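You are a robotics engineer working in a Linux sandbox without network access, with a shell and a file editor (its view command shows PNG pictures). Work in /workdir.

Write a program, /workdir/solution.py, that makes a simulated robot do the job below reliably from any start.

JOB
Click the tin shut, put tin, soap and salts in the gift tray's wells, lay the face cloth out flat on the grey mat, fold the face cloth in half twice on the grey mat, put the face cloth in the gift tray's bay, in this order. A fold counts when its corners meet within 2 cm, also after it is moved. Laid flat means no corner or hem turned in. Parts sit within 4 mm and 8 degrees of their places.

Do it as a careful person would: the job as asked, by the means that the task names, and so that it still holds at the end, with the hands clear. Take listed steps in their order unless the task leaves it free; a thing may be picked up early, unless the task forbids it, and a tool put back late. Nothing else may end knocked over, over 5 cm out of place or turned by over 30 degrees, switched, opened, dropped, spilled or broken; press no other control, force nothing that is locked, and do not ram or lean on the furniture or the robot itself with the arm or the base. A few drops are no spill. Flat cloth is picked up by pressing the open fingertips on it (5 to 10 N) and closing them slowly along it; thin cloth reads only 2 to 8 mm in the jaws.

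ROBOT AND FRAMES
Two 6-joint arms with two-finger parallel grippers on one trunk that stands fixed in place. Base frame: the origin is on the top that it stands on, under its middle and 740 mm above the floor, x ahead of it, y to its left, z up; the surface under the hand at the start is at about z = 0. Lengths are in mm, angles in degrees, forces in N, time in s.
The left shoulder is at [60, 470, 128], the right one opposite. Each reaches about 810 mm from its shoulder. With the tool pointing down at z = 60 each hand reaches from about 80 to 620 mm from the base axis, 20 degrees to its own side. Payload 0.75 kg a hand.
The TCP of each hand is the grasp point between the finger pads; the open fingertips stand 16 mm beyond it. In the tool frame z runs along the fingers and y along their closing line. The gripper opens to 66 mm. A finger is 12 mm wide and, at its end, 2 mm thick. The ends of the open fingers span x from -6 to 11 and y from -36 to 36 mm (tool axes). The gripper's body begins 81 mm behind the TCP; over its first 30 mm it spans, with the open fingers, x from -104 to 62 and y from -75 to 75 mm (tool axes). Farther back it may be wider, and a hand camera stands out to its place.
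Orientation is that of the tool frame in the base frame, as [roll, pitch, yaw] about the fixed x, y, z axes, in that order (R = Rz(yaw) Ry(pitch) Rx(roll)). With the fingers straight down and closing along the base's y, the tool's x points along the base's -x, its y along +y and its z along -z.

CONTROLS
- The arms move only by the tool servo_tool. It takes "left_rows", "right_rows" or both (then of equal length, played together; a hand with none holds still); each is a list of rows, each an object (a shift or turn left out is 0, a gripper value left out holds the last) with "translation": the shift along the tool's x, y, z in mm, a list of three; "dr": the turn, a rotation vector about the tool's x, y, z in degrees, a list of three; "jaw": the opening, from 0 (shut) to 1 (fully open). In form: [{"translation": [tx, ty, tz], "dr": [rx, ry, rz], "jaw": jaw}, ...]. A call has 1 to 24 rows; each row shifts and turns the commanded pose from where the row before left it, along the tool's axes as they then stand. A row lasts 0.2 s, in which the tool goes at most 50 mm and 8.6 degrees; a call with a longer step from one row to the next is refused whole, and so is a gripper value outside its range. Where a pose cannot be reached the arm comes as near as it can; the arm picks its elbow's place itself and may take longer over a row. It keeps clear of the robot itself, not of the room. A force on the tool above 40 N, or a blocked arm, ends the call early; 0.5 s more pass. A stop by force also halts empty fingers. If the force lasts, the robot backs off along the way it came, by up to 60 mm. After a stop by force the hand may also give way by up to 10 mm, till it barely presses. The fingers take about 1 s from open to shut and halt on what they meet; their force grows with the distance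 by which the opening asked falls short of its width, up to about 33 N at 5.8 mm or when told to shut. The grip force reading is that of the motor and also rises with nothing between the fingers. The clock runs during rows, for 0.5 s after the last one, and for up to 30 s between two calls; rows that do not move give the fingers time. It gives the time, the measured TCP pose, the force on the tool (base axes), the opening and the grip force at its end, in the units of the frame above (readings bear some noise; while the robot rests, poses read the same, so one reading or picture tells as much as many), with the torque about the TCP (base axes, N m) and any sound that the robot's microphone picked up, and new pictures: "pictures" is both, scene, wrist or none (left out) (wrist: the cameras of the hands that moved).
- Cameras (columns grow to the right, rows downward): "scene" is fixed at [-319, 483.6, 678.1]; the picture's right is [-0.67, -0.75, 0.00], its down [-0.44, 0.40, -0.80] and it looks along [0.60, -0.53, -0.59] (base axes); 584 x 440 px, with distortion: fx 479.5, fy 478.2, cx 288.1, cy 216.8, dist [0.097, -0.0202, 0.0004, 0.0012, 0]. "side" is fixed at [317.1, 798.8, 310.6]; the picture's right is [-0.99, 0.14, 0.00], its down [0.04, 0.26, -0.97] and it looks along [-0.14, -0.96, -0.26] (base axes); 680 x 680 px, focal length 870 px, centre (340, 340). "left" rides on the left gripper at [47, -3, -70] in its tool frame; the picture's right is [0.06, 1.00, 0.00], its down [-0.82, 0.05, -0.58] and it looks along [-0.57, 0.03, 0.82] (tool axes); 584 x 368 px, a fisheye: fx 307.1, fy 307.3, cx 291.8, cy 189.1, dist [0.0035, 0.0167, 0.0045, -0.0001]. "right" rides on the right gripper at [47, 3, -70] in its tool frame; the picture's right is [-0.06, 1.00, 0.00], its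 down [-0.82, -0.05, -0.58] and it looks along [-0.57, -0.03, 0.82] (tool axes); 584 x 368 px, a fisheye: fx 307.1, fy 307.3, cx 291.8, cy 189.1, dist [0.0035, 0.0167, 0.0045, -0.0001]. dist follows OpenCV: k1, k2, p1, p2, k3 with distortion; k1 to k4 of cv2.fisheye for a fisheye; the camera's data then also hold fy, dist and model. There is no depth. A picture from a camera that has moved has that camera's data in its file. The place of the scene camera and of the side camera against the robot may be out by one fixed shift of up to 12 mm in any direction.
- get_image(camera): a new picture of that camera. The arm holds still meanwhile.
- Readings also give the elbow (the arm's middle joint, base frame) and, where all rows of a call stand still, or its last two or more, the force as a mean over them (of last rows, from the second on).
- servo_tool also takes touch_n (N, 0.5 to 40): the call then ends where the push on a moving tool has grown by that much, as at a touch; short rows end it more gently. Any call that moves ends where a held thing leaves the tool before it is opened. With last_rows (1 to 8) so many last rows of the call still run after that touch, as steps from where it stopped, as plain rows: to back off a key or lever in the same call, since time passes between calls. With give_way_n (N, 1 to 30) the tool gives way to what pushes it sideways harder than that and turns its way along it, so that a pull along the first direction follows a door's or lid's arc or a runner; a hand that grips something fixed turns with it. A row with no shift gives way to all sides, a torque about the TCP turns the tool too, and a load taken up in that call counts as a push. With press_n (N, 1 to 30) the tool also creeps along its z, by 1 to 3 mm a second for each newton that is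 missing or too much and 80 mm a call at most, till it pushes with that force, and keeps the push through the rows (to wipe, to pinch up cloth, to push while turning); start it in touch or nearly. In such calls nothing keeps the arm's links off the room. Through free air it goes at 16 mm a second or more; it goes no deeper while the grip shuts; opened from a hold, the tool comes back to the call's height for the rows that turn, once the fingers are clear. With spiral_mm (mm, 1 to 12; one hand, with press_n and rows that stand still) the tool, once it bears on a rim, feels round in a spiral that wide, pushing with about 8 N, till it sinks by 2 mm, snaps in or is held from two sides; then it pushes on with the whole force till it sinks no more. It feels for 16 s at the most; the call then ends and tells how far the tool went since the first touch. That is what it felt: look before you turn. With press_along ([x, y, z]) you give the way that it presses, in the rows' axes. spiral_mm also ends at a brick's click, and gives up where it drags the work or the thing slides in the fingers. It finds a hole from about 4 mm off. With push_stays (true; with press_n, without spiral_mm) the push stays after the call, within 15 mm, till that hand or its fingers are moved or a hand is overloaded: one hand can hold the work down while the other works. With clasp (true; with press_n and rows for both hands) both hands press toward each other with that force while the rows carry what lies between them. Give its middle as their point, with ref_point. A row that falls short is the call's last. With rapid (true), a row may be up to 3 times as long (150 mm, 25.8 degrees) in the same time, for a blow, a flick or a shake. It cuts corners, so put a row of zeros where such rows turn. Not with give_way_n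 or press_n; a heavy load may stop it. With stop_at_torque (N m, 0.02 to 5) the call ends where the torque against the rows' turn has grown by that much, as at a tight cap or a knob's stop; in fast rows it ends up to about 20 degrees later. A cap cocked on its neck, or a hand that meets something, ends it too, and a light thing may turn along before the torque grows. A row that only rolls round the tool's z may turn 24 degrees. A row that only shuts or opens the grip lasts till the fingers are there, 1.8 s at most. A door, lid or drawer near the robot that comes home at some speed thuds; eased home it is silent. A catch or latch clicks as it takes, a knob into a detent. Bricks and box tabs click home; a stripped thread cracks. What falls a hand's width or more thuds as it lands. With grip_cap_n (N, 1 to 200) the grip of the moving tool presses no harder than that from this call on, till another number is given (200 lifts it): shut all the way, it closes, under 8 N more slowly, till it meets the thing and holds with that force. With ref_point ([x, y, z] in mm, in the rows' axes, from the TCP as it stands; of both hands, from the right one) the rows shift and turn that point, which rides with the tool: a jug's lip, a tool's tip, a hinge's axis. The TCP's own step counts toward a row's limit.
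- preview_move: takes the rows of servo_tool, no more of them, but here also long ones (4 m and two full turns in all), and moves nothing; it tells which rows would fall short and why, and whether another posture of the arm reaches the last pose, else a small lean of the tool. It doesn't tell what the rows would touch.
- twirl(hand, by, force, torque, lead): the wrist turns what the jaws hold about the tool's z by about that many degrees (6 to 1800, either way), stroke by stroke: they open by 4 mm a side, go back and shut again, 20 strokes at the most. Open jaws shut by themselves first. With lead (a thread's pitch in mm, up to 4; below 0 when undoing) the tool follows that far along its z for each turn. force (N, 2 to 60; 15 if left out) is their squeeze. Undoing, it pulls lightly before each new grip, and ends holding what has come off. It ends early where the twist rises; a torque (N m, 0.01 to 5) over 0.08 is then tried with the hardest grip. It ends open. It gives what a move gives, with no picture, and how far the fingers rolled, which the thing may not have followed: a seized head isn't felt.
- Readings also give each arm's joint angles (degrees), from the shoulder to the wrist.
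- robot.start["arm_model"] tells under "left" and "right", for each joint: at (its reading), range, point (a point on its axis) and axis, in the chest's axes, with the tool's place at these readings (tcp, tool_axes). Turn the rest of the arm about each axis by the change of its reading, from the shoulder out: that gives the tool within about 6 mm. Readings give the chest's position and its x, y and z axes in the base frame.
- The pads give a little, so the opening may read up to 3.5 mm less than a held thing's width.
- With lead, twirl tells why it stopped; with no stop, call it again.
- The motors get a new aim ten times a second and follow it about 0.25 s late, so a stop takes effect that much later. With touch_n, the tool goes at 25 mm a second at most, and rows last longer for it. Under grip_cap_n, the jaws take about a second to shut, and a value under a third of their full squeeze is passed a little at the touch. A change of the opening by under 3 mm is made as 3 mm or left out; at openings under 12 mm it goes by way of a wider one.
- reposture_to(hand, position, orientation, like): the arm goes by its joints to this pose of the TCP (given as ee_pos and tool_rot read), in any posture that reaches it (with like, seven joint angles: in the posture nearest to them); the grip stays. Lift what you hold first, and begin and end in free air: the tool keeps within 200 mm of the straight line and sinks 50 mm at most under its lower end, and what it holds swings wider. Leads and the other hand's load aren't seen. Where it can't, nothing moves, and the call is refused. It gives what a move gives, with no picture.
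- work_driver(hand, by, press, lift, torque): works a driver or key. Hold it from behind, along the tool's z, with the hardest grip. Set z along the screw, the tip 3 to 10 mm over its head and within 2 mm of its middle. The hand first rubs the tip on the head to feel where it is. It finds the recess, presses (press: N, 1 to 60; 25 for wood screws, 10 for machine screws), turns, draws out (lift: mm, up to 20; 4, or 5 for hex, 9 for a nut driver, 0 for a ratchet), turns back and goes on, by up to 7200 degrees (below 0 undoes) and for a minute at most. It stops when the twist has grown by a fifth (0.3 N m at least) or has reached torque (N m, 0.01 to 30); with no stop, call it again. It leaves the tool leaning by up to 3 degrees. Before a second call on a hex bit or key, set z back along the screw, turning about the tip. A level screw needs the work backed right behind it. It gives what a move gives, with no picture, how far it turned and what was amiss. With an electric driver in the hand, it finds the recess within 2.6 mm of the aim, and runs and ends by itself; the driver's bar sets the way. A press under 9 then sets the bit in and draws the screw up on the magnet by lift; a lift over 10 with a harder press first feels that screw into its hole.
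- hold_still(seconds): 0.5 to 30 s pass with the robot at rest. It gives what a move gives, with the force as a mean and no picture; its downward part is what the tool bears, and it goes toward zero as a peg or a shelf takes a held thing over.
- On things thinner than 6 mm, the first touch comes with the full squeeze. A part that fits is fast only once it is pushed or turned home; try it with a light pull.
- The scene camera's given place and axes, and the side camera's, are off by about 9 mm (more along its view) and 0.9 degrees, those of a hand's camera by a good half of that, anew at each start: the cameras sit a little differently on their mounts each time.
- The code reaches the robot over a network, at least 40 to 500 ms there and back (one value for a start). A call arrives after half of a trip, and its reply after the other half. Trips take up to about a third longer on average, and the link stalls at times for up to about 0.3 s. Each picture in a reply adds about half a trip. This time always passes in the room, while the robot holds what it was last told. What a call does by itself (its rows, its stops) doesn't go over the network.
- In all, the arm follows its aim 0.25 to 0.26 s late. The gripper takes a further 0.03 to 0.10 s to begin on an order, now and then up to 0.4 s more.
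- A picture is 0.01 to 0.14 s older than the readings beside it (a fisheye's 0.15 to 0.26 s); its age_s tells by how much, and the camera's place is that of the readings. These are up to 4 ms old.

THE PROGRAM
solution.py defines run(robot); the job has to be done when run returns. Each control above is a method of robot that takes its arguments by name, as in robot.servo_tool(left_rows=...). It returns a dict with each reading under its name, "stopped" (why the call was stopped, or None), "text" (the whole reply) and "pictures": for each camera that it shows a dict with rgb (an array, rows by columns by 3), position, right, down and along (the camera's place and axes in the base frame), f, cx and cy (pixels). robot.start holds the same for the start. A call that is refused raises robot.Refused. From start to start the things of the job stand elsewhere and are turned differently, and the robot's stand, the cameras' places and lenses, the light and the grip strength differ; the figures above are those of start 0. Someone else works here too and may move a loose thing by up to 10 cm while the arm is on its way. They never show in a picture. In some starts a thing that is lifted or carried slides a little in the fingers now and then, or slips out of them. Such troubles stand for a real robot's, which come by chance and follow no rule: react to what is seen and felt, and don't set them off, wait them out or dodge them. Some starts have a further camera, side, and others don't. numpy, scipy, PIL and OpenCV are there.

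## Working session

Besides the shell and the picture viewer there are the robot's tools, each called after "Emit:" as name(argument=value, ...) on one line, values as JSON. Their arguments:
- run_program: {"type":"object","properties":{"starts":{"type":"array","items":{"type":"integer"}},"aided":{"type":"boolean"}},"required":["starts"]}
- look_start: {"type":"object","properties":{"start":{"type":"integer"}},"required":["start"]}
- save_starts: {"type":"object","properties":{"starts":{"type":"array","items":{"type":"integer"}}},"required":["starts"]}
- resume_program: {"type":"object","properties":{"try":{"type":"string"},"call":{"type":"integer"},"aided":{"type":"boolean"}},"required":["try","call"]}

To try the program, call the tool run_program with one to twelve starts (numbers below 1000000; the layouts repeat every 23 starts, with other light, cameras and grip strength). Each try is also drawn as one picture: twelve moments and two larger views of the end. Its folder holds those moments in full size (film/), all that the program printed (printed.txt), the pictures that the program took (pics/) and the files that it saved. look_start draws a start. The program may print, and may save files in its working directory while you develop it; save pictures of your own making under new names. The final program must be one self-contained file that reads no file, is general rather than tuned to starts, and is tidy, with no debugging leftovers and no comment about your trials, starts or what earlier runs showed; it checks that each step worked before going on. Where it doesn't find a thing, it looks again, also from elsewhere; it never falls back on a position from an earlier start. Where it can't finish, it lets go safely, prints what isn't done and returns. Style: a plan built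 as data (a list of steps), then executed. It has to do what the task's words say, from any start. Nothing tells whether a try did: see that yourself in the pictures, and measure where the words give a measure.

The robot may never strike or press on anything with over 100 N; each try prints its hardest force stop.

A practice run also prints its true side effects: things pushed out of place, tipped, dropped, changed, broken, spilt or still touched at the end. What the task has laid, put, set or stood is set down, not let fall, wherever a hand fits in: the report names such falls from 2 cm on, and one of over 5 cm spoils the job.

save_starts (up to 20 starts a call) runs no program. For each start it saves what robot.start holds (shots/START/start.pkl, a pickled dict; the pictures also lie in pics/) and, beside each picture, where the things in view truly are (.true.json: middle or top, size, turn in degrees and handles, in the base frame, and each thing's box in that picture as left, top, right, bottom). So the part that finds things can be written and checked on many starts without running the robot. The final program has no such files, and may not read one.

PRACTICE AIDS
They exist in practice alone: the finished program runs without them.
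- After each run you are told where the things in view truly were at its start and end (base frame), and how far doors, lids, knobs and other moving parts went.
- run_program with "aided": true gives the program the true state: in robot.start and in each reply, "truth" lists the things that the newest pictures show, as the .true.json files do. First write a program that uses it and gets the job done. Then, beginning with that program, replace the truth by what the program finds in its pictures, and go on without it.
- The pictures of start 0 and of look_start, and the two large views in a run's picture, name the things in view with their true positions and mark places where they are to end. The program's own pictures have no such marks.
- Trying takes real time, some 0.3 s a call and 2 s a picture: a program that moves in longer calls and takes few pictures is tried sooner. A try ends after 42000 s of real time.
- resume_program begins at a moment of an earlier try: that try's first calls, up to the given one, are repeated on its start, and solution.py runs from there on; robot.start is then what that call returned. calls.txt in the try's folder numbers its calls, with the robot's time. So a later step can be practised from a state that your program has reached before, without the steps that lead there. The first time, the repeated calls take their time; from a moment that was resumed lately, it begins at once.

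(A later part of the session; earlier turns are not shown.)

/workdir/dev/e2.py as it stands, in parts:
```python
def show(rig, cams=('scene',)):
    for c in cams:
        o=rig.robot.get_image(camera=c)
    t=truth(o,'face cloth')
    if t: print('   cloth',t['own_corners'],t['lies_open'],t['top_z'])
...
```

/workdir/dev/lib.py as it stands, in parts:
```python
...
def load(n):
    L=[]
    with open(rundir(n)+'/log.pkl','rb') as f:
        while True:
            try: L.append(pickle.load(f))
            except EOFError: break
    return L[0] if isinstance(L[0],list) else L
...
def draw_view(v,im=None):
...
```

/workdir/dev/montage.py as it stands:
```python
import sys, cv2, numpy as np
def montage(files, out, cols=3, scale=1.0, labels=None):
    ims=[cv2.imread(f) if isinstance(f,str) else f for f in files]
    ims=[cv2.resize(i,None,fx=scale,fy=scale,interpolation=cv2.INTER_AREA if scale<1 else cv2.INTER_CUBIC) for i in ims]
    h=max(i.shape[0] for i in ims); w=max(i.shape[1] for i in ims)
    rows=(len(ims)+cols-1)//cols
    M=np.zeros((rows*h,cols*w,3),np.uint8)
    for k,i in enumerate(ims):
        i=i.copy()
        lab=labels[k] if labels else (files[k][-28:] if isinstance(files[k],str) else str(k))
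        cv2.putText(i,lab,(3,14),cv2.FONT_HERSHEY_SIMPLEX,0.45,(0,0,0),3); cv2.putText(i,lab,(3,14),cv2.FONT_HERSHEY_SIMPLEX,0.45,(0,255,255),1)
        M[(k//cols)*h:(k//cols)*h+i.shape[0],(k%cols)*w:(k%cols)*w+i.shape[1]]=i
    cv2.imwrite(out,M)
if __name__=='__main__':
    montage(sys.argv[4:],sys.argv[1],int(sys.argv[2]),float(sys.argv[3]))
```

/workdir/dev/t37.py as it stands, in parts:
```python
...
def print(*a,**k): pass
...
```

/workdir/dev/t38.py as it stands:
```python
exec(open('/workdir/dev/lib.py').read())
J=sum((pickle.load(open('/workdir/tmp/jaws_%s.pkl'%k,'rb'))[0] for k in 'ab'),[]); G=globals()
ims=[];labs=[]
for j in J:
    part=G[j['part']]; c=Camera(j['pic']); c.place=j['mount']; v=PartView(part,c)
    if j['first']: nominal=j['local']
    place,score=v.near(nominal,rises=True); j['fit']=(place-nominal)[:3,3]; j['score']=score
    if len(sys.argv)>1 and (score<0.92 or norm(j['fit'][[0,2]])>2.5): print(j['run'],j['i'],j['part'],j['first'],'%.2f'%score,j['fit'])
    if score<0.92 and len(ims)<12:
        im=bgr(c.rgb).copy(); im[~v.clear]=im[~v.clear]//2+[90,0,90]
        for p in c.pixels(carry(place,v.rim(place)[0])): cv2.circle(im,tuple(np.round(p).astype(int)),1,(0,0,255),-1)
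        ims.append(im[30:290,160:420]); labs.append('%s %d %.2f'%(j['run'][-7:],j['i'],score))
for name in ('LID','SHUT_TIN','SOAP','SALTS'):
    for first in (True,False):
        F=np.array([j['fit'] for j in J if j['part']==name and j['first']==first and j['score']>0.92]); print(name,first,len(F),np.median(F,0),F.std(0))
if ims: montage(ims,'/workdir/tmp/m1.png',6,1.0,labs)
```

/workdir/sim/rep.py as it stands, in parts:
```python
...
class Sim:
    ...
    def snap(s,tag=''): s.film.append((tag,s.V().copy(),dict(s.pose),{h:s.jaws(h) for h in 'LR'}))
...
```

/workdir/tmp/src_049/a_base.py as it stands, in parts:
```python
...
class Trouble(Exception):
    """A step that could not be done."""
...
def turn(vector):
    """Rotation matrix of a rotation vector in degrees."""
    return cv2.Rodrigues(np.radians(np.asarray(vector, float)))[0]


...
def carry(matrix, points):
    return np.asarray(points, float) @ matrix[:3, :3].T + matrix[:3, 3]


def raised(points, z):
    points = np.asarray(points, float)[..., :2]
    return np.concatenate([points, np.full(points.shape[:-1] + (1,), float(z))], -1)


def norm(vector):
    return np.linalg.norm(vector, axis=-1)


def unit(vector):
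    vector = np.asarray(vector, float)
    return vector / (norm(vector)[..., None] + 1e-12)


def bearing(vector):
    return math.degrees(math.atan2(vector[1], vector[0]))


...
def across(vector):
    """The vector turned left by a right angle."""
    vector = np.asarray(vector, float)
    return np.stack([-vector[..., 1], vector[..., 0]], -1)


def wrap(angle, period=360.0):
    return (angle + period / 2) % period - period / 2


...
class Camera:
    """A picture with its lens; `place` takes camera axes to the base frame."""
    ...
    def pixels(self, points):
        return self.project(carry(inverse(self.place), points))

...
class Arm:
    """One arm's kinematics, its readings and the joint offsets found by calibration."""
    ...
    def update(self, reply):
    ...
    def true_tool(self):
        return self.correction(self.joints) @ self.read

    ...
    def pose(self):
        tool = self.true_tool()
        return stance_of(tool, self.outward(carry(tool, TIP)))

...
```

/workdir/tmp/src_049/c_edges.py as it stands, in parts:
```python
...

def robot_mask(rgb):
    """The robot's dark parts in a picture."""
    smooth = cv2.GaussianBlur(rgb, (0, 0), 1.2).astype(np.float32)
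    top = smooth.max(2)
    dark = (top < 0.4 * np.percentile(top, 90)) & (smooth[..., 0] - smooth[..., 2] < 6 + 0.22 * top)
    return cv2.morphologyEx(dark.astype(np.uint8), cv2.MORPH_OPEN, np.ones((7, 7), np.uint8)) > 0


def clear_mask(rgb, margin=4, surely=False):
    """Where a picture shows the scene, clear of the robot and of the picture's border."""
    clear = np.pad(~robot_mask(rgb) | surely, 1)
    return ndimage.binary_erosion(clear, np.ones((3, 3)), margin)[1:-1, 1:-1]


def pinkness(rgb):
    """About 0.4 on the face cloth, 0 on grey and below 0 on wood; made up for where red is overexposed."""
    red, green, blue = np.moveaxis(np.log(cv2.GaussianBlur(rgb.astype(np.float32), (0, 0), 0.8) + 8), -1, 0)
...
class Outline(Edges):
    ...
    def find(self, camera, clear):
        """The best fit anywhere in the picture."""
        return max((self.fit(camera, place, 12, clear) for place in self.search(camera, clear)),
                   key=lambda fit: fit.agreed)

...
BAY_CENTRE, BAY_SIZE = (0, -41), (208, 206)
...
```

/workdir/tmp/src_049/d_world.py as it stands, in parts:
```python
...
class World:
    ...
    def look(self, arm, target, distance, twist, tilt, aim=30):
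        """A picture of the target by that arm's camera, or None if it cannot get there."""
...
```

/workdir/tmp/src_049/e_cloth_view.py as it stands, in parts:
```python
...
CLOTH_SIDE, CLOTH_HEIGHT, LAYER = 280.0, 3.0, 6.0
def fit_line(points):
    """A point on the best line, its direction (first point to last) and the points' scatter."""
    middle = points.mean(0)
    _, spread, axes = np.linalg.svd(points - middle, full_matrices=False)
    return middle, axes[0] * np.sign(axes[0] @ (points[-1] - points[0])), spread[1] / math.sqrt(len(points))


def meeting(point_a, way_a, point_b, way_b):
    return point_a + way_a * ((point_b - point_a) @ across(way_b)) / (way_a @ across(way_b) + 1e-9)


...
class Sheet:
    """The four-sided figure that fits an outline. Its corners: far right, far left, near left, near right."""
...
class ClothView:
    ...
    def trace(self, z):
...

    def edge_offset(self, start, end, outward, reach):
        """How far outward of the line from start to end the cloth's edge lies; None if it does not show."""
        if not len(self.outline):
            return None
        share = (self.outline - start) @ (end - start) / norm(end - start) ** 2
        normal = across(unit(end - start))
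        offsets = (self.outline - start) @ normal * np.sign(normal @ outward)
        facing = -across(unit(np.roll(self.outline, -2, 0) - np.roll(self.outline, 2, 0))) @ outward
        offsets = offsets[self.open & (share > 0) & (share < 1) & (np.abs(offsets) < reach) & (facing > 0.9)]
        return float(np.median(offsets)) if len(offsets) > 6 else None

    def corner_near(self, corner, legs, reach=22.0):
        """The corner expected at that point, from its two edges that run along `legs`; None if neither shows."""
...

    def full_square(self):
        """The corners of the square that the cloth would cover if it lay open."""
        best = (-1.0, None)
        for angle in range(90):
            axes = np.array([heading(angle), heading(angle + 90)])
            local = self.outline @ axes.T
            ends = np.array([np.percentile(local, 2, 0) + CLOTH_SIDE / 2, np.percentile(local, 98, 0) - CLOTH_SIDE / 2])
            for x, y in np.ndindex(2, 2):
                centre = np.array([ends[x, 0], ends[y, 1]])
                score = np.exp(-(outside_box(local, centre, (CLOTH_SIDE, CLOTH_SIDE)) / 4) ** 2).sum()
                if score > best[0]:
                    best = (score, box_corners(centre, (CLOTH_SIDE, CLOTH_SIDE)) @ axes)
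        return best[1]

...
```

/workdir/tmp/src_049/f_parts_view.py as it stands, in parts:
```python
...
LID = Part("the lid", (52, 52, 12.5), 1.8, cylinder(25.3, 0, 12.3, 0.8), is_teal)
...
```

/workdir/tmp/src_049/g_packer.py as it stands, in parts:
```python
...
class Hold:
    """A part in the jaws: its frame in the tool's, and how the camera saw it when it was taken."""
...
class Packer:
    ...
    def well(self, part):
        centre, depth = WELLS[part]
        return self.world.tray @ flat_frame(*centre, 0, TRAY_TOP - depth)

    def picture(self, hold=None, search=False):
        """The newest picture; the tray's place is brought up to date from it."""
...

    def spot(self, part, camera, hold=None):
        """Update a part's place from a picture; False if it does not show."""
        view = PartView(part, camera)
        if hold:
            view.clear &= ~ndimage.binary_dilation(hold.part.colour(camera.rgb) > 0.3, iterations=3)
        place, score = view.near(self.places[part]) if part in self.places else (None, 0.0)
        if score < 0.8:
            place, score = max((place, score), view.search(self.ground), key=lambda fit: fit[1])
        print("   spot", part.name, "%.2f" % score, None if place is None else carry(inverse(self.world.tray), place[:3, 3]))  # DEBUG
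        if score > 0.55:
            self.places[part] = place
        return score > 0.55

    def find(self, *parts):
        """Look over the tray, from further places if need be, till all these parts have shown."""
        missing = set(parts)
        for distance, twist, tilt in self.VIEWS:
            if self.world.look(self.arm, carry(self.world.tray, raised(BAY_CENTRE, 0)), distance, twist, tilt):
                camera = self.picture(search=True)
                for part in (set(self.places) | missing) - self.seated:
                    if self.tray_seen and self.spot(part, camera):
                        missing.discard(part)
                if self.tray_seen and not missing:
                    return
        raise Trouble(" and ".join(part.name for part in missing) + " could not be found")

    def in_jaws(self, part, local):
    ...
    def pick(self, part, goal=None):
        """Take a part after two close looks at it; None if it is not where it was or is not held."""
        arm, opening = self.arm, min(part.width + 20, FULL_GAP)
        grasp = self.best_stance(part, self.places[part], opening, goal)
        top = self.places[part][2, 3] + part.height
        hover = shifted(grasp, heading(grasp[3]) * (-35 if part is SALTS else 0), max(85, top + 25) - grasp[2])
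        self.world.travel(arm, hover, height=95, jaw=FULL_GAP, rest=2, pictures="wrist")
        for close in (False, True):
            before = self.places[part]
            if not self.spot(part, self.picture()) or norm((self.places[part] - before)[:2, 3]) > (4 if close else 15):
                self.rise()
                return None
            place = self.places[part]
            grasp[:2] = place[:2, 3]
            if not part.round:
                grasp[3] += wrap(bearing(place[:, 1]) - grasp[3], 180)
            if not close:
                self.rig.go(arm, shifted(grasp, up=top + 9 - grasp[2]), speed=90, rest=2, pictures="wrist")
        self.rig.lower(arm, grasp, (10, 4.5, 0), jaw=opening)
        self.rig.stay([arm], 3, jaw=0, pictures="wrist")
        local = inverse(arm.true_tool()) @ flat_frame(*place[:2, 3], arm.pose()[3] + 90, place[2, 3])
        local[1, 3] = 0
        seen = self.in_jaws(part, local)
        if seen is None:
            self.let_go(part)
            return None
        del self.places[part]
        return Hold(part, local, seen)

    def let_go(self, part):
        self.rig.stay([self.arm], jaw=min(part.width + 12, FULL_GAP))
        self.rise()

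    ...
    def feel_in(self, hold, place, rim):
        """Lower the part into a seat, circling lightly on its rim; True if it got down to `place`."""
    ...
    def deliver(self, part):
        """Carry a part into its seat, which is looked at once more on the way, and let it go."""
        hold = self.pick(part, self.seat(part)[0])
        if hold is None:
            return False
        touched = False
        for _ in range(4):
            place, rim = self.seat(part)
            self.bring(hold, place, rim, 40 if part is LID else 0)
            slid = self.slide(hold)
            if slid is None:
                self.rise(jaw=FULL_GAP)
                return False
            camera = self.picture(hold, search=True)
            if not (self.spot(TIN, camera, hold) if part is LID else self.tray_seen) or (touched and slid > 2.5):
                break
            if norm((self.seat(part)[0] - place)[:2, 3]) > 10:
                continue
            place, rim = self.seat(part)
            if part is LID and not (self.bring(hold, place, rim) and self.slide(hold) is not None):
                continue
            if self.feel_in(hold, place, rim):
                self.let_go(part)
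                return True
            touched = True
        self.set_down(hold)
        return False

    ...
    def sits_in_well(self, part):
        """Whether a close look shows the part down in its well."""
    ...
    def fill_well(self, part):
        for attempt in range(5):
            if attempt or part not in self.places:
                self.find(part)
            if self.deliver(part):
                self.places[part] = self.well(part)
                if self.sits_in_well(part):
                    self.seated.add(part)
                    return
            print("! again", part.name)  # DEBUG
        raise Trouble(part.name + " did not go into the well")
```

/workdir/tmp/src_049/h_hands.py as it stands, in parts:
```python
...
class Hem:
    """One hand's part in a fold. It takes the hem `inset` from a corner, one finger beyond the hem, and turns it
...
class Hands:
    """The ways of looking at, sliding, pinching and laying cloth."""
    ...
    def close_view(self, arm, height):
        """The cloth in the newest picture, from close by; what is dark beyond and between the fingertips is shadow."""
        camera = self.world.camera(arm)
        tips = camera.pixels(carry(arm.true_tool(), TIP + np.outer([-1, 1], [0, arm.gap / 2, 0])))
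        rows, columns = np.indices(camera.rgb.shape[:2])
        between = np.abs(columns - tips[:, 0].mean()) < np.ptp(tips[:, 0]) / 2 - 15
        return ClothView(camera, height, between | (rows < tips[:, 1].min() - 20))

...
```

```bash
cd /workdir; python3 - <<'E'
import re
def sub(f,a,b):
    s=open(f).read(); assert s.count(a)==1,(f,a,s.count(a)); open(f,'w').write(s.replace(a,b))
sub('src/c_edges.py','''def robot_mask(rgb):
    """The robot's dark parts in a picture."""
    smooth = cv2.GaussianBlur(rgb, (0, 0), 1.2).astype(np.float32)
    top = smooth.max(2)
    dark = (top < 0.4 * np.percentile(top, 90)) & (smooth[..., 0] - smooth[..., 2] < 6 + 0.22 * top)
    return cv2.morphologyEx(dark.astype(np.uint8), cv2.MORPH_OPEN, np.ones((7, 7), np.uint8)) > 0


def clear_mask(rgb, margin=4, surely=False):
    """Where a picture shows the scene, clear of the robot and of the picture's border."""
    clear = np.pad(~robot_mask(rgb) | surely, 1)
    return ndimage.binary_erosion(clear, np.ones((3, 3)), margin)[1:-1, 1:-1]
''','''def clear_mask(rgb, margin=4, surely=False):
    """Where a picture shows the scene, clear of the picture's border and of the robot's dark parts."""
    smooth = cv2.GaussianBlur(rgb, (0, 0), 1.2).astype(np.float32)
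    top = smooth.max(2)
    dark = (top < 0.4 * np.percentile(top, 90)) & (smooth[..., 0] - smooth[..., 2] < 6 + 0.22 * top)
    robot = cv2.morphologyEx((dark > surely).astype(np.uint8), cv2.MORPH_OPEN, np.ones((7, 7), np.uint8))
    return ndimage.binary_erosion(np.pad(robot == 0, 1), np.ones((3, 3)), margin)[1:-1, 1:-1]
''')
g='src/g_packer.py'
sub(g,'''    def spot(self, part, camera, hold=None):
        """Update a part's place from a picture; False if it does not show."""''','''    def spot(self, part, camera, hold=None, least=0.55):
        """Update a part's place from a picture if it shows better than `least`; its score then, else 0."""''')
sub(g,'''        if score > 0.55:
            self.places[part] = place
        return score > 0.55
''','''        if score <= least:
            return 0.0
        self.places[part] = place
        return score
''')
sub(g,'''        """Look over the tray, from further places if need be, till all these parts have shown."""
        missing = set(parts)
        for distance, twist, tilt in self.VIEWS:
            if self.world.look(self.arm, carry(self.world.tray, raised(BAY_CENTRE, 0)), distance, twist, tilt):
                camera = self.picture(search=True)
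                for part in (set(self.places) | missing) - self.seated:
                    if self.tray_seen and self.spot(part, camera):
                        missing.discard(part)
                if self.tray_seen and not missing:
                    return
        raise Trouble(" and ".join(part.name for part in missing) + " could not be found")
''','''        """Look over the tray, from further places if need be, till all these parts have shown well."""
        scores = dict.fromkeys(parts, 0.55)
        for distance, twist, tilt in self.VIEWS:
            if self.world.look(self.arm, carry(self.world.tray, raised(BAY_CENTRE, 0)), distance, twist, tilt):
                camera = self.picture(search=True)
                for part in {*self.places, *parts} - self.seated if self.tray_seen else ():
                    least = scores.get(part, 0.8)
                    scores[part] = self.spot(part, camera, least=min(least, 0.85)) or least
                if min(scores.values()) >= 0.8:
                    return
        missing = [part.name for part in parts if scores[part] == 0.55]
        if missing:
            raise Trouble(" and ".join(missing) + " could not be found")
''')
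sub(g,'''        return Hold(part, local, seen)
''','''        return Hold(part, seen if norm((seen - local)[:3, 3]) > 6 else local, seen)
''')
sub(g,'''        for attempt in range(5):
            if attempt or part not in self.places:
                self.find(part)
            if self.deliver(part):
                self.places[part] = self.well(part)
                if self.sits_in_well(part):
                    self.seated.add(part)
                    return
            print("! again", part.name)  # DEBUG
        raise Trouble(part.name + " did not go into the well")
''','''        for attempt in range(6):
            if attempt or part not in self.places:
                self.find(part)
            over_well = norm((self.places[part] - self.well(part))[:2, 3]) < 8
            if over_well and self.sits_in_well(part) or self.deliver(part) and self.sits_in_well(part):
                self.seated.add(part)
                return
            print("! again", part.name)  # DEBUG
        raise Trouble(part.name + " did not go into the well")
''')
sub(g,'''            if self.feel_in(hold, place, rim):
                self.let_go(part)
                return True''','''            if self.feel_in(hold, place, rim):
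                self.let_go(part)
                if part is not LID:
                    self.places[part] = place
                return True''')
E
python3 dev/t38.py 1 | grep -v " 0.9[3-9] "; for s in 47 49 52 53 55 57 59 65; do echo S$s; grep "^!" runs/042_start$s/trace.txt | sed -n '/strip/,/square/p' | cut -c1-150; done; grep -h "^! V" runs/042_*/trace.txt | tr '\n' ' '
```

```text
042_start46 53 LID False 0.86 [-0.28  0.05  1.13]
042_start46 54 LID False 0.89 [0.12 0.09 1.51]
042_start46 110 LID False 0.83 [-1.15 -0.38  5.68]
042_start49 58 SOAP False 0.76 [ 0.24  0.04 24.02]
042_start57 73 SALTS False 0.91 [ 0.82  0.07 -0.06]
042_start59 85 SALTS True 0.88 [ 1.16 -0.02 -3.36]
035_start23 52 LID False 0.92 [-0.16 -0.03  2.97]
035_start23 53 LID False 0.91 [-0.36 -0.07  3.3 ]
035_start23 87 SOAP False 0.11 [ 19.08  16.16 -63.72]
035_start34 79 SALTS False 0.90 [ 1.19 -0.38 -1.38]
LID False 68 [ 0.84 -0.04 -1.19] [0.62 0.06 1.93]
SHUT_TIN True 23 [ 1.29 -0.09 -1.15] [0.42 0.1  0.61]
SHUT_TIN False 24 [ 1.3  -0.04 -1.21] [0.43 0.09 0.55]
SOAP True 27 [-0.25  0.05  0.73] [0.5  0.11 2.75]
SOAP False 34 [-0.09  0.05  0.93] [1.04 0.16 3.93]
SALTS True 20 [ 0.74  0.04 -3.11] [0.34 0.19 0.56]
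SALTS False 21 [ 0.7   0.05 -1.3 ] [0.35 0.14 1.9 ]
S47
!  strip [288. 139. 277. 141.] 4.7
!  plan 42 [(0, 45, 0)] -281,20,3 -272,11,15 -4,10,12 -11,2,6
!  corner [-8.5 -2. ]
!  took [7.5] [array([2., 3., 7.])] -263,28,8 -266,18,39 -21,4,12 -28,-3,6
!  taut [array([ 186.8, -298.7,   16.9])] -242,26,18 -239,17,50 -6,-16,12 -14,-23,6
!  corner [-1.2  6.1]
!  apex ['39.5'] -164,29,107 -161,20,138 -15,-16,12 -22,-22,6
!  down [array([ 1., -0.,  0.])] -59,33,37 -37,22,57 -15,-16,12 -22,-22,6
!  open -27,32,46 -20,20,42 -15,-16,12 -22,-22,6
!  done -16,36,26 -3,28,18 -14,-16,13 -22,-22,7 <4:59 al[-2 11 -1 -8] ac[ 30  21 -22 -29] z[26 18 13  7] top58>
!  skim [array([ 2.,  1., -2.])]
!  wiped -18,35,27 -3,29,18 -15,-16,13 -22,-22,7 <4:57 al[-4 12 -1 -8] ac[ 28  22 -22 -29] z[27 18 13  7] top58>
!  square [159. 133. 137. 136.] 6.7
S49
!  strip [286. 139. 279. 141.] 3.6
!  plan 10 [(0, 45, 0)] -279,8,3 -273,4,13 -2,-4,13 -7,-10,7
!  corner [-8.9 -1.7]
!  took [7.6] [array([0., 9., 5.])] -256,21,3 -261,10,12 -21,-11,13 -24,-18,7
!  taut [array([ 199.6, -306.3,   16.2])] -241,22,15 -243,11,25 -7,-17,13 -12,-23,7
!  corner [-13.7  -5.1]
!  apex ['46.6'] -153,32,106 -156,21,117 -7,-3,13 -12,-9,8
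!  down [array([ 0.,  1., -0.])] -65,15,34 -60,4,43 -7,-3,13 -12,-9,8
!  open -46,3,54 -29,-9,43 -7,-3,13 -12,-9,8
!  done -38,-3,42 -13,-9,21 -7,-3,10 -12,-9,6 <4:31 al[-20   5  10   6] ac[ 3 -3  3 -3] z[42 21 10  6] top59>
!  skim [array([-0., -2.,  0.])]
!  wiped -22,-3,23 -13,-9,20 -8,-3,10 -12,-9,6 <4:14 al[-9  1  6  2] ac[ 3 -3  3 -3] z[23 20 10  6] top58>
!  square [140. 136. 145. 143.] 4.1
S52
!  strip [288. 142. 276. 140.] 7.7
!  plan 40 [(0, 45, 0)] -278,36,3 -267,21,13 -1,14,16 -9,4,5
!  corner [-13.9  -2. ]
!  took [8.0] [array([-0.,  4.,  7.])] -262,40,7 -253,25,37 -20,9,16 -28,-1,5
!  taut [array([ 171.9, -314.6,   18.3])] -240,39,19 -229,23,49 -3,-5,16 -12,-15,5
!  corner [-16.2   4.5]
!  apex ['41.1'] -155,54,109 -143,38,138 -7,11,16 -17,2,5
!  down [array([0., 0., 1.])] -54,33,38 -27,16,49 -7,11,16 -17,2,5
!  open -24,28,44 -17,11,34 -7,11,16 -17,2,5
!  done -18,23,25 -15,6,15 -7,10,10 -17,2,5 <4:21 al[-4 -1  7 -3] ac[13 -4 -1 -8] z[25 15 10  5] top55>
!  skim [array([-1.,  1., -1.])]
!  wiped -18,23,25 -15,6,15 -7,10,10 -17,2,5 <4:21 al[-4 -1  7 -3] ac[13 -4 -1 -8] z[25 15 10  5] top55>
!  square [145. 138. 146. 141.] 6.5
S53
!  strip [285. 141. 283. 141.] 5.7
!  plan 10 [(0, 45, 0)] -287,14,3 -282,10,13 -9,14,15 -13,2,6
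!  corner [-9.  -0.9]
!  took [7.1] [array([1., 4., 5.])] -294,35,15 -290,21,21 -31,9,15 -34,-3,6
!  taut [array([ 217. , -301.7,   17.1])] -272,33,33 -265,19,37 -15,7,15 -18,-5,6
!  corner [-6.1 -5.7]
!  apex ['44.2'] -179,37,122 -171,24,126 -14,14,15 -17,3,6
!  down [array([-1., -0.,  1.])] -65,30,62 -59,16,59 -14,13,15 -17,3,6
!  open -45,16,53 -20,9,38 -14,13,15 -17,3,6
!  done -23,13,21 -11,9,16 -14,12,10 -17,3,5 <4:13 al[-7  6  3 -1] ac[ 4  0  3 -6] z[21 16 10  5] top43>
!  skim [array([1., 1., 0.])]
!  wiped -23,13,21 -11,9,16 -14,12,10 -17,3,5 <4:13 al[-7  6  3 -1] ac[ 4  0  3 -6] z[21 16 10  5] top43>
!  square [138. 135. 147. 142.] 2.4
S55
!  strip [284. 137. 278. 139.] 4.8
!  plan 10 [(0, 45, 0)] -282,17,3 -275,10,16 -3,9,14 -8,-2,7
!  corner [-11.4  -3.3]
!  took [7.5] [array([-0.,  3.,  5.])] -278,33,4 -276,15,11 -25,5,14 -30,-7,7
!  taut [array([ 207.3, -305.4,   16.6])] -257,31,20 -253,13,24 -6,4,14 -12,-7,7
!  corner [-6.5 -3.8]
!  apex ['43.8'] -166,38,114 -162,20,117 -7,12,15 -12,-1,7
!  down [array([ 1.,  1., -1.])] -72,31,46 -63,13,45 -7,11,14 -12,-1,7
!  open -26,18,44 -12,11,35 -7,11,14 -12,-1,7
!  done -18,14,21 -6,6,17 -7,11,10 -12,-1,6 <4:16 al[-7  5  4 -2] ac[ 7 -2  3 -8] z[21 17 10  6] top46>
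!  skim [array([-1.,  1., -0.])]
!  wiped -18,14,21 -6,6,17 -7,11,10 -12,-1,6 <4:16 al[-7  5  4 -2] ac[ 7 -2  3 -8] z[21 17 10  6] top46>
!  square [136. 135. 146. 134.] 4.2
S57
!  strip [285. 141. 279. 137.] 2.7
!  plan 18 [(0, 45, 0)] -276,11,3 -274,10,16 -1,8,14 -1,-1,6
!  corner [-7.6  0.1]
!  took [11.0] [array([-0.,  4.,  4.])] -271,17,3 -265,11,21 -21,1,14 -20,-9,6
!  taut [array([ 199. , -313. ,   18.7])] -253,16,22 -242,9,36 -6,-4,14 -6,-15,6
!  corner [-11.6  -4.3]
!  apex ['45.3'] -166,27,108 -154,18,123 -6,8,14 -6,-2,6
!  down [array([ 1., -1., -0.])] -72,13,44 -53,3,47 -6,8,14 -7,-2,6
!  open -42,1,51 -30,-4,49 -6,8,14 -6,-2,6
!  done -23,-4,29 -8,-1,22 -6,7,10 -7,-2,5 <4:20 al[-12   3   5   4] ac[-4 -1  7 -2] z[29 22 10  5] top50>
!  skim [array([ 1., -1.,  0.])]
!  wiped -20,-4,21 -5,-1,19 -6,7,10 -6,-2,5 <4:18 al[-11   4   3   3] ac[-4 -1  7 -2] z[21 19 10  5] top49>
!  square [138. 143. 144. 141.] 5.3
S59
!  strip [285. 139. 276. 141.] 3.5
!  plan 18 [(0, 45, 0)] -277,20,3 -270,10,14 1,2,15 -5,-7,5
!  corner [-10.1   0. ]
!  took [8.1] [array([2., 6., 6.])] -274,36,15 -273,24,24 -16,1,15 -22,-8,5
!  taut [array([ 190.6, -320.1,   16.5])] -255,34,30 -252,21,39 -1,0,15 -7,-9,5
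!  corner [-4.  -0.8]
!  apex ['43.5'] -167,38,121 -160,22,128 -4,4,15 -10,-5,5
!  down [array([ 1.,  0., -0.])] -60,29,53 -45,16,55 -4,4,15 -10,-5,5
!  open -35,18,57 -11,11,41 -4,4,15 -10,-5,5
!  done -12,17,22 0,10,17 -4,3,9 -10,-5,5 <4:22 al[-6  7  3 -4] ac[ 11   4  -3 -11] z[22 17  9  5] top46>
!  skim [array([ 0., -0., -0.])]
!  wiped -12,17,22 0,10,17 -4,3,9 -10,-5,5 <4:22 al[-6  7  3 -4] ac[ 11   4  -3 -11] z[22 17  9  5] top46>
!  square [140. 144. 145. 134.] 7.9
S65
!  strip [283. 138. 278. 138.] 4.9
!  plan 10 [(0, 40, -4)] -280,9,3 -272,0,12 -1,5,15 -8,-3,5
!  corner [-10.5  -2.6]
!  took [8.1] [array([-0.,  5.,  6.])] -272,18,5 -271,7,19 -19,0,14 -26,-8,5
!  taut [array([ 198.1, -284.5,   16.5])] -252,15,17 -250,6,32 -4,-6,14 -12,-13,5
!  corner [-10.3  -4.9]
!  apex ['42.2'] -161,28,107 -158,19,122 -5,6,15 -13,-2,5
!  down [array([ 0., -1.,  0.])] -68,17,39 -58,9,49 -5,6,15 -13,-2,5
!  open -65,8,40 -22,-1,41 -5,6,15 -13,-2,5
!  done -23,10,21 -10,-1,19 -5,5,11 -13,-2,5 <4:19 al[-11   3   8   0] ac[ 7 -4  2 -5] z[21 19 11  5] top45>
!  skim [array([ 0., -1., -2.])]
!  wiped -23,9,21 -10,-1,19 -5,5,11 -13,-2,5 <4:18 al[-10   3   7   0] ac[ 7 -3  2 -5] z[21 19 11  5] top45>
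!  square [140. 135. 146. 140.] 4.4
! V 8 56 22 5 ! V 0 36 22 2 ! V 6 36 22 5 ! V 9 36 45 5 ! V 10 46 22 5 ! V 5 56 45 2 ! V 1 46 45 2 ! V 2 56 22 2 ! V 3 36 45 2 ! V 7 46 45 5 ! V 11 56 45 5 ! V 4 46 22 2 
```

```bash
cd /workdir; cat > dev/t39.py <<'E'
exec(open('/workdir/dev/lib.py').read())
# fold 2: hand vs true corners (al, ac) at the tags
import re
for rs in sys.argv[2:]:
    run=int(sys.argv[1]); d='/workdir/runs/%03d_start%s'%(run,rs); L=load(d); snap=pickle.load(open(d+'/snap_8.pkl','rb'))
    arm=Arm.__new__(Arm); arm.__dict__=snap['arms'][1]; n=0; on=False; T={}; last=None
    for l in open(d+'/trace.txt'):
        if l.startswith('#'): n=int(l.split()[0][1:])
        if 'strip' in l: on=True
        if l.startswith('   true'): m=re.match(r'   true (.*) way (.*) o (.*)',l); last=[np.array(eval(x),float) for x in m.groups()[:2]]
        if on and l.startswith('!') and l.split()[1] in('plan','took','taut','apex','down','done','wiped') and l.split()[1] not in T:
            i=next(i for i in range(n,-1,-1) if L[i]['name']=='servo_tool'); arm.update(L[i]['out']); T[l.split()[1]]=(arm.pose(),last[0],last[1])
    way=T['plan'][2]; A=np.array([way,-across(way)]).T
    H={k:v[0][:2]@A for k,v in T.items()}; C={k:v[1][:,:2]@A for k,v in T.items()}
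    f=lambda x:'%4.0f'%x
    D1=H['took'][1]-C['plan'][:2,1]; D2=H['down'][1]-C['done'][:2,1]; E=H['down'][1]-C['done'][2:,1]
    print(rs,'D1',D1.round(),'taut',(H['taut'][1]-C['taut'][:2,1]).round(),'down',(H['down'][1]-C['down'][:2,1]).round(),'D2',D2.round(),'E',E.round(),' D2-D1',f((D2-D1).mean()),'E-D1',f((E-D1).mean()),'| al: depth',(H['took'][0]-C['plan'][:2,0]).round(),'flap',(C['done'][:2,0]-H['down'][0]).round(),'E',(C['done'][2:,0]-H['down'][0]).round(),'yaw',(T['down'][0][3]-T['took'][0][3]).round())
E
python3 dev/t39.py 42 47 51 49 54 57 58 52 65 53 55 59; python3 dev/t30.py 42:52,42:59,42:57,42:47 corner:4,corner:5,done:1 right 3 0.9; cat dev/t30.py
```

```text
47 D1 [15. 24.] taut [ 7. 16.] down [ 6. 16.] D2 [ 2. 11.] E [54. 60.]  D2-D1  -13 E-D1   38 | al: depth [23. 14.] flap [41. 54.] E [42. 34.] yaw 4.0
51 D1 [18. 27.] taut [12. 17.] down [14. 21.] D2 [11. 14.] E [58. 63.]  D2-D1  -10 E-D1   38 | al: depth [21. 13.] flap [38. 53.] E [44. 40.] yaw 2.0
49 D1 [34. 38.] taut [21. 31.] down [22. 33.] D2 [39. 46.] E [39. 45.]  D2-D1    7 E-D1    7 | al: depth [25. 19.] flap [25. 50.] E [56. 51.] yaw 3.0
54 D1 [35. 42.] taut [18. 35.] down [19. 35.] D2 [41. 49.] E [42. 48.]  D2-D1    7 E-D1    7 | al: depth [21. 15.] flap [29. 53.] E [57. 53.] yaw 2.0
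57 D1 [31. 32.] taut [25. 32.] down [21. 31.] D2 [38. 36.] E [27. 36.]  D2-D1    5 E-D1   -0 | al: depth [19. 16.] flap [41. 56.] E [58. 58.] yaw 2.0
58 D1 [36. 38.] taut [19. 33.] down [23. 36.] D2 [42. 51.] E [44. 51.]  D2-D1   10 E-D1   10 | al: depth [22. 19.] flap [28. 52.] E [60. 58.] yaw 3.0
52 D1 [17. 32.] taut [13. 28.] down [12. 29.] D2 [21. 39.] E [35. 42.]  D2-D1    5 E-D1   14 | al: depth [19.  8.] flap [38. 41.] E [50. 40.] yaw 5.0
65 D1 [33. 42.] taut [26. 35.] down [27. 34.] D2 [33. 44.] E [39. 46.]  D2-D1    1 E-D1    5 | al: depth [23. 15.] flap [38. 51.] E [56. 49.] yaw -0.0
53 D1 [41. 46.] taut [22. 36.] down [22. 36.] D2 [39. 43.] E [40. 49.]  D2-D1   -2 E-D1    1 | al: depth [25. 20.] flap [40. 53.] E [50. 46.] yaw 1.0
55 D1 [39. 46.] taut [24. 41.] down [23. 41.] D2 [40. 48.] E [43. 55.]  D2-D1    1 E-D1    7 | al: depth [24. 16.] flap [42. 55.] E [54. 48.] yaw 2.0
59 D1 [39. 49.] taut [23. 36.] down [28. 41.] D2 [40. 48.] E [54. 62.]  D2-D1   -0 E-D1   14 | al: depth [23. 15.] flap [47. 59.] E [55. 49.] yaw 4.0
exec(open('/workdir/dev/lib.py').read())
# wrist pictures (apex, down) of fold 1
ims=[];labs=[]
for rs in sys.argv[1].split(','):
    run,s=rs.split(':'); d='/workdir/runs/%03d_start%s'%(int(run),s); L=load(d); n=0; marks=[]
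    for l in open(d+'/trace.txt'):
        if l.startswith('#'): n=int(l.split()[0][1:])
        if l.startswith('!'): marks.append((l[1:].split()[0],n))
    for cam in sys.argv[3].split(','):
      for tag in sys.argv[2].split(','):
        name,_,k=tag.partition(':'); n=[n for t,n in marks if t==name][int(k or 0)]
        i=next(i for i in range(n,-1,-1) if cam in (L[i]['out'].get('pictures') or {})); im=bgr(L[i]['out']['pictures'][cam]['rgb'])
        g=(im/255.)**0.8*255; ims.append(g[20:368,92:492].astype(np.uint8)); labs.append('%s #%d %s %s'%(rs,i,tag,cam[0]))
montage(ims,'/workdir/tmp/m1.png',int(sys.argv[4]),float(sys.argv[5]),labs)
```

View /workdir/tmp/m1.png

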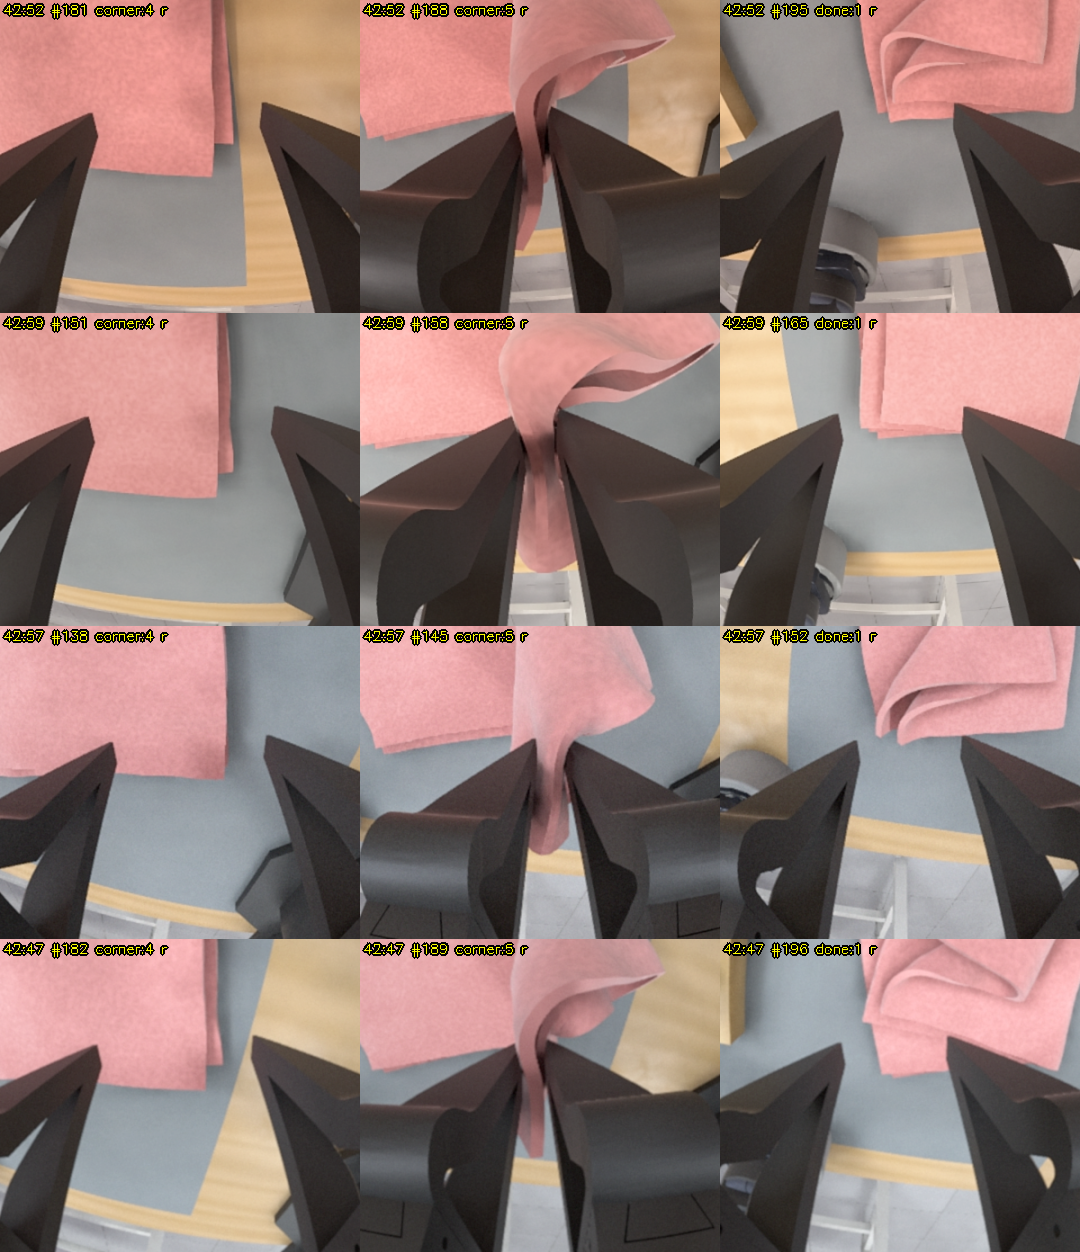

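```bash
cd /workdir; python3 - <<'E'
def sub(f,a,b):
    s=open(f).read(); assert s.count(a)==1,(f,a,s.count(a)); open(f,'w').write(s.replace(a,b))
s=open('src/e_cloth_view.py').read()
a=s.index('    def edge_offset('); b=s.index('    def full_square(')
s=s[:a]+'''    def corner_near(self, corner, legs, reach=45.0):
        """The corner expected near that point, whose two edges run about along `legs`, and by what angle the
        first of them is turned; None if it does not show."""
        if not len(self.outline):
            return None
        normals = across(unit(np.roll(self.outline, -2, 0) - np.roll(self.outline, 2, 0)))
        ways = unit(legs)
        edges = [self.outline[self.open & (normals @ other > 0.85)] for other in ways[::-1]]
        shifts = np.arange(-reach, reach + 1, 3.0)
        best = (0.0, None)
        for angle in range(-16, 17, 2):
            axes = ways @ turn([0, 0, angle])[:2, :2].T
            votes = []
            for edge, order, length in zip(edges, (1, -1), norm(legs)):
                along, off = ((edge - corner) @ np.linalg.inv(axes[::order])).T
                within = np.abs(along - shifts[:, None] - length / 2) < length / 2
                votes.append(within @ np.exp(-((off[:, None] - shifts) / 3) ** 2))
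            score = votes[0] * votes[1].T
            if score.max() > best[0]:
                best = (score.max(), corner + shifts[list(np.unravel_index(score.argmax(), score.shape))] @ axes, axes)
        if best[0] < 40:
            return None
        _, corner, axes = best
        lines = []
        for edge, way, length in zip(edges, axes, norm(legs)):
            along = (edge - corner) @ way
            near = (np.abs((edge - corner) @ across(way)) < 4) & (along > 0) & (along < length)
            points = edge[near][np.argsort(along[near])]
            lines.append(fit_line(points)[:2] if np.ptp(along[near]) > 35 else (points.mean(0), way))
        return meeting(*lines[0], *lines[1]), wrap(bearing(lines[0][1]) - bearing(ways[0]))

'''+s[b:]
open('src/e_cloth_view.py','w').write(s)
E
cat > dev/t40.py <<'E'
exec(open('/workdir/dev/lib.py').read())
# corner sightings of both folds against the truth
import re
run=int(sys.argv[1]); ims=[];labs=[]
for rs in sys.argv[3:]:
  d='/workdir/runs/%03d_start%s'%(run,rs); L=load(d); T=[]; n=0
  for l in open(d+'/trace.txt'):
    if l.startswith('#'): n=int(l.split()[0][1:])
    if l.startswith('   true'): m=re.match(r'   true (.*) way (.*) o (.*)',l); last=[np.array(eval(x),float) for x in m.groups()]
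    if l.startswith('!'): T.append((l.split()[1],n,last if 'last' in dir() else None))
  for fold in map(int,sys.argv[2]):
    snap=pickle.load(open(d+'/snap_%d.pkl'%(6+fold),'rb')); sh=Sheet(snap['view']['outline']); fr,fl,nl,nr=sh.corners
    get=lambda tag:[t for t in T if t[0]==tag][fold-1]
    for side,(c,ly,inset) in ((0,((fl,fr),(nl,nr),25)),(1,((fr,fl),(nr,nl),25))) if fold==1 else ((1,((nr,fr),(nl,fl),56)),):
        arm=Arm.__new__(Arm); arm.__dict__=snap['arms'][side]; hem=Hem(arm,c,ly,inset,fold); A=np.array([hem.way,hem.along]).T; out=[]
        for tag,pre in (('took','plan'),('apex','apex')):
            i=next(i for i in range(get(tag)[1],-1,-1) if arm.side in (L[i]['out'].get('pictures') or {}) and L[i]['name']=='servo_tool'); arm.update(L[i]['out'])
            class W_: pass
            H=Hands.__new__(Hands); H.world=W_(); cam=Camera(L[i]['out']['pictures'][arm.side]); cam.place=arm.true_tool()@arm.mount; H.world.camera=lambda a:cam
            v=H.close_view(arm,LAYER*fold/2); C=get(pre)[2][0][:,:2]
            if tag=='took': exp,legs=hem.corner,np.array([hem.along*90,hem.way*60])
            else: exp,legs=hem.lying+(get('apex')[2][2]-get('plan')[2][2]),np.array([hem.lying_along*90,-hem.way*70])
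            r=v.corner_near(exp,legs); near=C[np.argsort(norm(C-exp))[:fold]]
            out.append(None if r is None else (r[0]-near.mean(0))@A)
            print(rs,fold,arm.side[0],tag,'moved',None if r is None else ((r[0]-exp)@A).round(1),'err',None if r is None else out[-1].round(1),'ang',None if r is None else round(r[1],1),end=' | ')
            im=draw_view(v)
            if r:
                for leg in legs@turn([0,0,r[1]])[:2,:2].T: cv2.polylines(im,[np.round(cam.pixels(raised(r[0]+np.outer(np.linspace(0,1,9),leg),3*fold))).astype(np.int32)],False,(255,255,0),1)
            ims.append(im[:260]); labs.append('%s %s'%(rs,tag))
        print('diff',None if any(o is None for o in out) else (out[1]-out[0]).round(1))
montage(ims[:20],'/workdir/tmp/m1.png',4,0.7,labs)
E
python3 dev/t40.py 42 1 47 51 49 54 57 58 52 65 53 55 59; python3 dev/t40.py 42 2 47 51 49 54 57 58 52 65 59 55 53
```

```text
47 1 l took moved [4.8 3.4] err [6.5 0.3] ang 1.6 | 47 1 l apex moved [-0.6  0.3] err [12.2 -1.9] ang -1.8 | diff [ 5.7 -2.2]
47 1 r took moved [1.3 3.6] err [4.8 0. ] ang -1.9 | 47 1 r apex moved [3.6 3.7] err [9.8 1.9] ang 1.5 | diff [5.1 1.9]
51 1 l took moved [3.5 3.3] err [-1.1  1.8] ang 1.9 | 51 1 l apex moved [0.4 0.1] err [6.5 0. ] ang 0.1 | diff [ 7.6 -1.8]
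51 1 r took moved [3.8 3.8] err [ 4.  -1.4] ang -2.0 | 51 1 r apex moved [-1.   2.1] err [ 7.8 -0.3] ang 1.3 | diff [3.8 1. ]
49 1 l took moved [ 2.6 -0.8] err [-12.5  -0.5] ang 0.7 | 49 1 l apex moved [-0.   0.8] err [-5.4 -1.2] ang -0.1 | diff [ 7.1 -0.7]
49 1 r took moved [3.7 4.4] err [-9.4 -0.9] ang -1.7 | 49 1 r apex moved [-2.6  3.6] err [-5.7 -0.3] ang 3.8 | diff [3.7 0.6]
54 1 l took moved [ 4.  -2.7] err [-5.7 -1.3] ang 1.5 | 54 1 l apex moved [0.5 0.5] err [ 0.4 -0.4] ang 0.2 | diff [6.1 0.9]
54 1 r took moved [4.1 2. ] err [-5.8 -1.9] ang -1.5 | 54 1 r apex moved [-2.9 -0. ] err [-2.1 -1.8] ang 2.6 | diff [3.7 0.2]
57 1 l took moved [ 1.3 -2.7] err [-6.2 -1.6] ang 0.3 | 57 1 l apex moved [-0.2  0.5] err [-0.9  0.3] ang -0.6 | diff [5.3 1.8]
57 1 r took moved [3.  4.8] err [-4.4 -1.6] ang -1.6 | 57 1 r apex moved [-4.1  1.9] err [-1.4 -3. ] ang 4.9 | diff [ 3.  -1.3]
58 1 l took moved [ 4.1 -3.6] err [-5.2  0.2] ang 1.2 | 58 1 l apex moved [-1.   0.5] err [1.4 0.8] ang -1.9 | diff [6.6 0.6]
58 1 r took moved [4.2 6.3] err [-0.7 -2.5] ang -1.1 | 58 1 r apex moved [2.8 1.1] err [ 2.5 -1.3] ang 2.5 | diff [3.2 1.2]
52 1 l took moved [-2.   2.2] err [4.2 3.6] ang -0.8 | 52 1 l apex moved [-0.3  0. ] err [10.2  2.7] ang -1.0 | diff [ 6.  -0.9]
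52 1 r took moved [ 2.1 -0.4] err [ 1.9 -2.6] ang -3.1 | 52 1 r apex moved [-3.3 11.3] err [ 8.8 -1.8] ang 4.1 | diff [7.  0.7]
65 1 l took moved [-2.3 -0.6] err [-2.9 -0.2] ang -1.3 | 65 1 l apex moved [-0.9  0.6] err [ 3.3 -0.4] ang -1.8 | diff [ 6.2 -0.2]
65 1 r took moved [1. 5.] err [-3.8  1.8] ang -1.2 | 65 1 r apex moved [-3.3 -1.9] err [0.7 2.3] ang 3.6 | diff [4.5 0.6]
53 1 l took moved [ 4.8 -1.1] err [ 3.9 -1.7] ang 1.1 | 53 1 l apex moved [-0.4 -0.1] err [ 9.  -4.3] ang -1.1 | diff [ 5.2 -2.6]
53 1 r took moved [0.3 2.7] err [2.5 2.8] ang -1.1 | 53 1 r apex moved [-4.4  4. ] err [6.6 3.1] ang 4.0 | diff [4.2 0.3]
55 1 l took moved [ 1.6 -2.8] err [-0.6 -2. ] ang 0.4 | 55 1 l apex moved [-0.1  0.1] err [ 4.3 -2.1] ang -0.4 | diff [ 4.9 -0.1]
55 1 r took moved [1.3 2.7] err [-1.9  2.9] ang -1.8 | 55 1 r apex moved [-1.8  0.9] err [2.5 2.9] ang 3.1 | diff [ 4.5 -0.1]
59 1 l took moved [-0.9 -1.8] err [-4.9  2.8] ang 0.1 | 59 1 l apex moved [-0.8 -0.5] err [-1.7  0.8] ang -1.8 | diff [ 3.1 -2.1]
59 1 r took moved [1.7 3.3] err [-1.5 -3.4] ang -2.1 | 59 1 r apex moved [2.3 5.5] err [3.7 0.3] ang 1.7 | diff [5.2 3.6]
47 2 r took moved [ -2.2 -10. ] err [ -2.3 -20.3] ang 1.6 | 47 2 r apex moved [ -5.8 -29.9] err [ 12.9 -10.8] ang 2.8 | diff [15.3  9.5]
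51 2 r took moved [  0.6 -13.7] err [ -3.6 -17.7] ang 0.6 | 51 2 r apex moved [ -6.8 -34.9] err [11.2 -7.6] ang 5.2 | diff [14.8 10.1]
49 2 r took moved [-0.7 -9. ] err [-3.2 -2.5] ang 0.9 | 49 2 r apex moved [-1.3 -2.3] err [7.8 3.8] ang 4.1 | diff [11.   6.4]
54 2 r took moved [ 1.7 -8.2] err [-0.8 -7.6] ang -0.8 | 54 2 r apex moved [-0.7 -2.3] err [ 8. -1.] ang 2.6 | diff [8.8 6.6]
57 2 r took moved [ 0.5 -8.7] err [-3.5 -6.4] ang 1.6 | 57 2 r apex moved [-1.2 -2.6] err [ 4.7 -5.8] ang 3.4 | diff [8.2 0.7]
58 2 r took moved [ 1.7 -9. ] err [ -1.2 -11.3] ang 2.1 | 58 2 r apex moved [-0.3 -1.2] err [ 6.6 -2.9] ang 0.9 | diff [7.8 8.4]
52 2 r took moved [ -9.2 -14.5] err [-11.9 -21.8] ang 5.1 | 52 2 r apex moved [-1.3 -1.7] err [10.7 -8.3] ang 2.4 | diff [22.6 13.5]
65 2 r took moved [  3.3 -11.9] err [  1.4 -10.7] ang -2.7 | 65 2 r apex moved [0.1 0.4] err [ 9.1 -1.4] ang 0.4 | diff [7.8 9.3]
59 2 r took moved [ -3.9 -10.9] err [ -6.3 -14.6] ang 3.2 | 59 2 r apex moved [ 1.2 -0.6] err [8.3 0.1] ang -2.0 | diff [14.6 14.7]
55 2 r took moved [  0.2 -12.7] err [  1.4 -14.8] ang -0.9 | 55 2 r apex moved [-4.7 -2.9] err [ 4.9 -8.3] ang 4.7 | diff [3.5 6.5]
53 2 r took moved [ 2.4 -9.9] err [  3.9 -15.9] ang -0.8 | 53 2 r apex moved [-1.7 -2.2] err [ 14.  -10.8] ang 2.5 | diff [10.1  5.1]
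```

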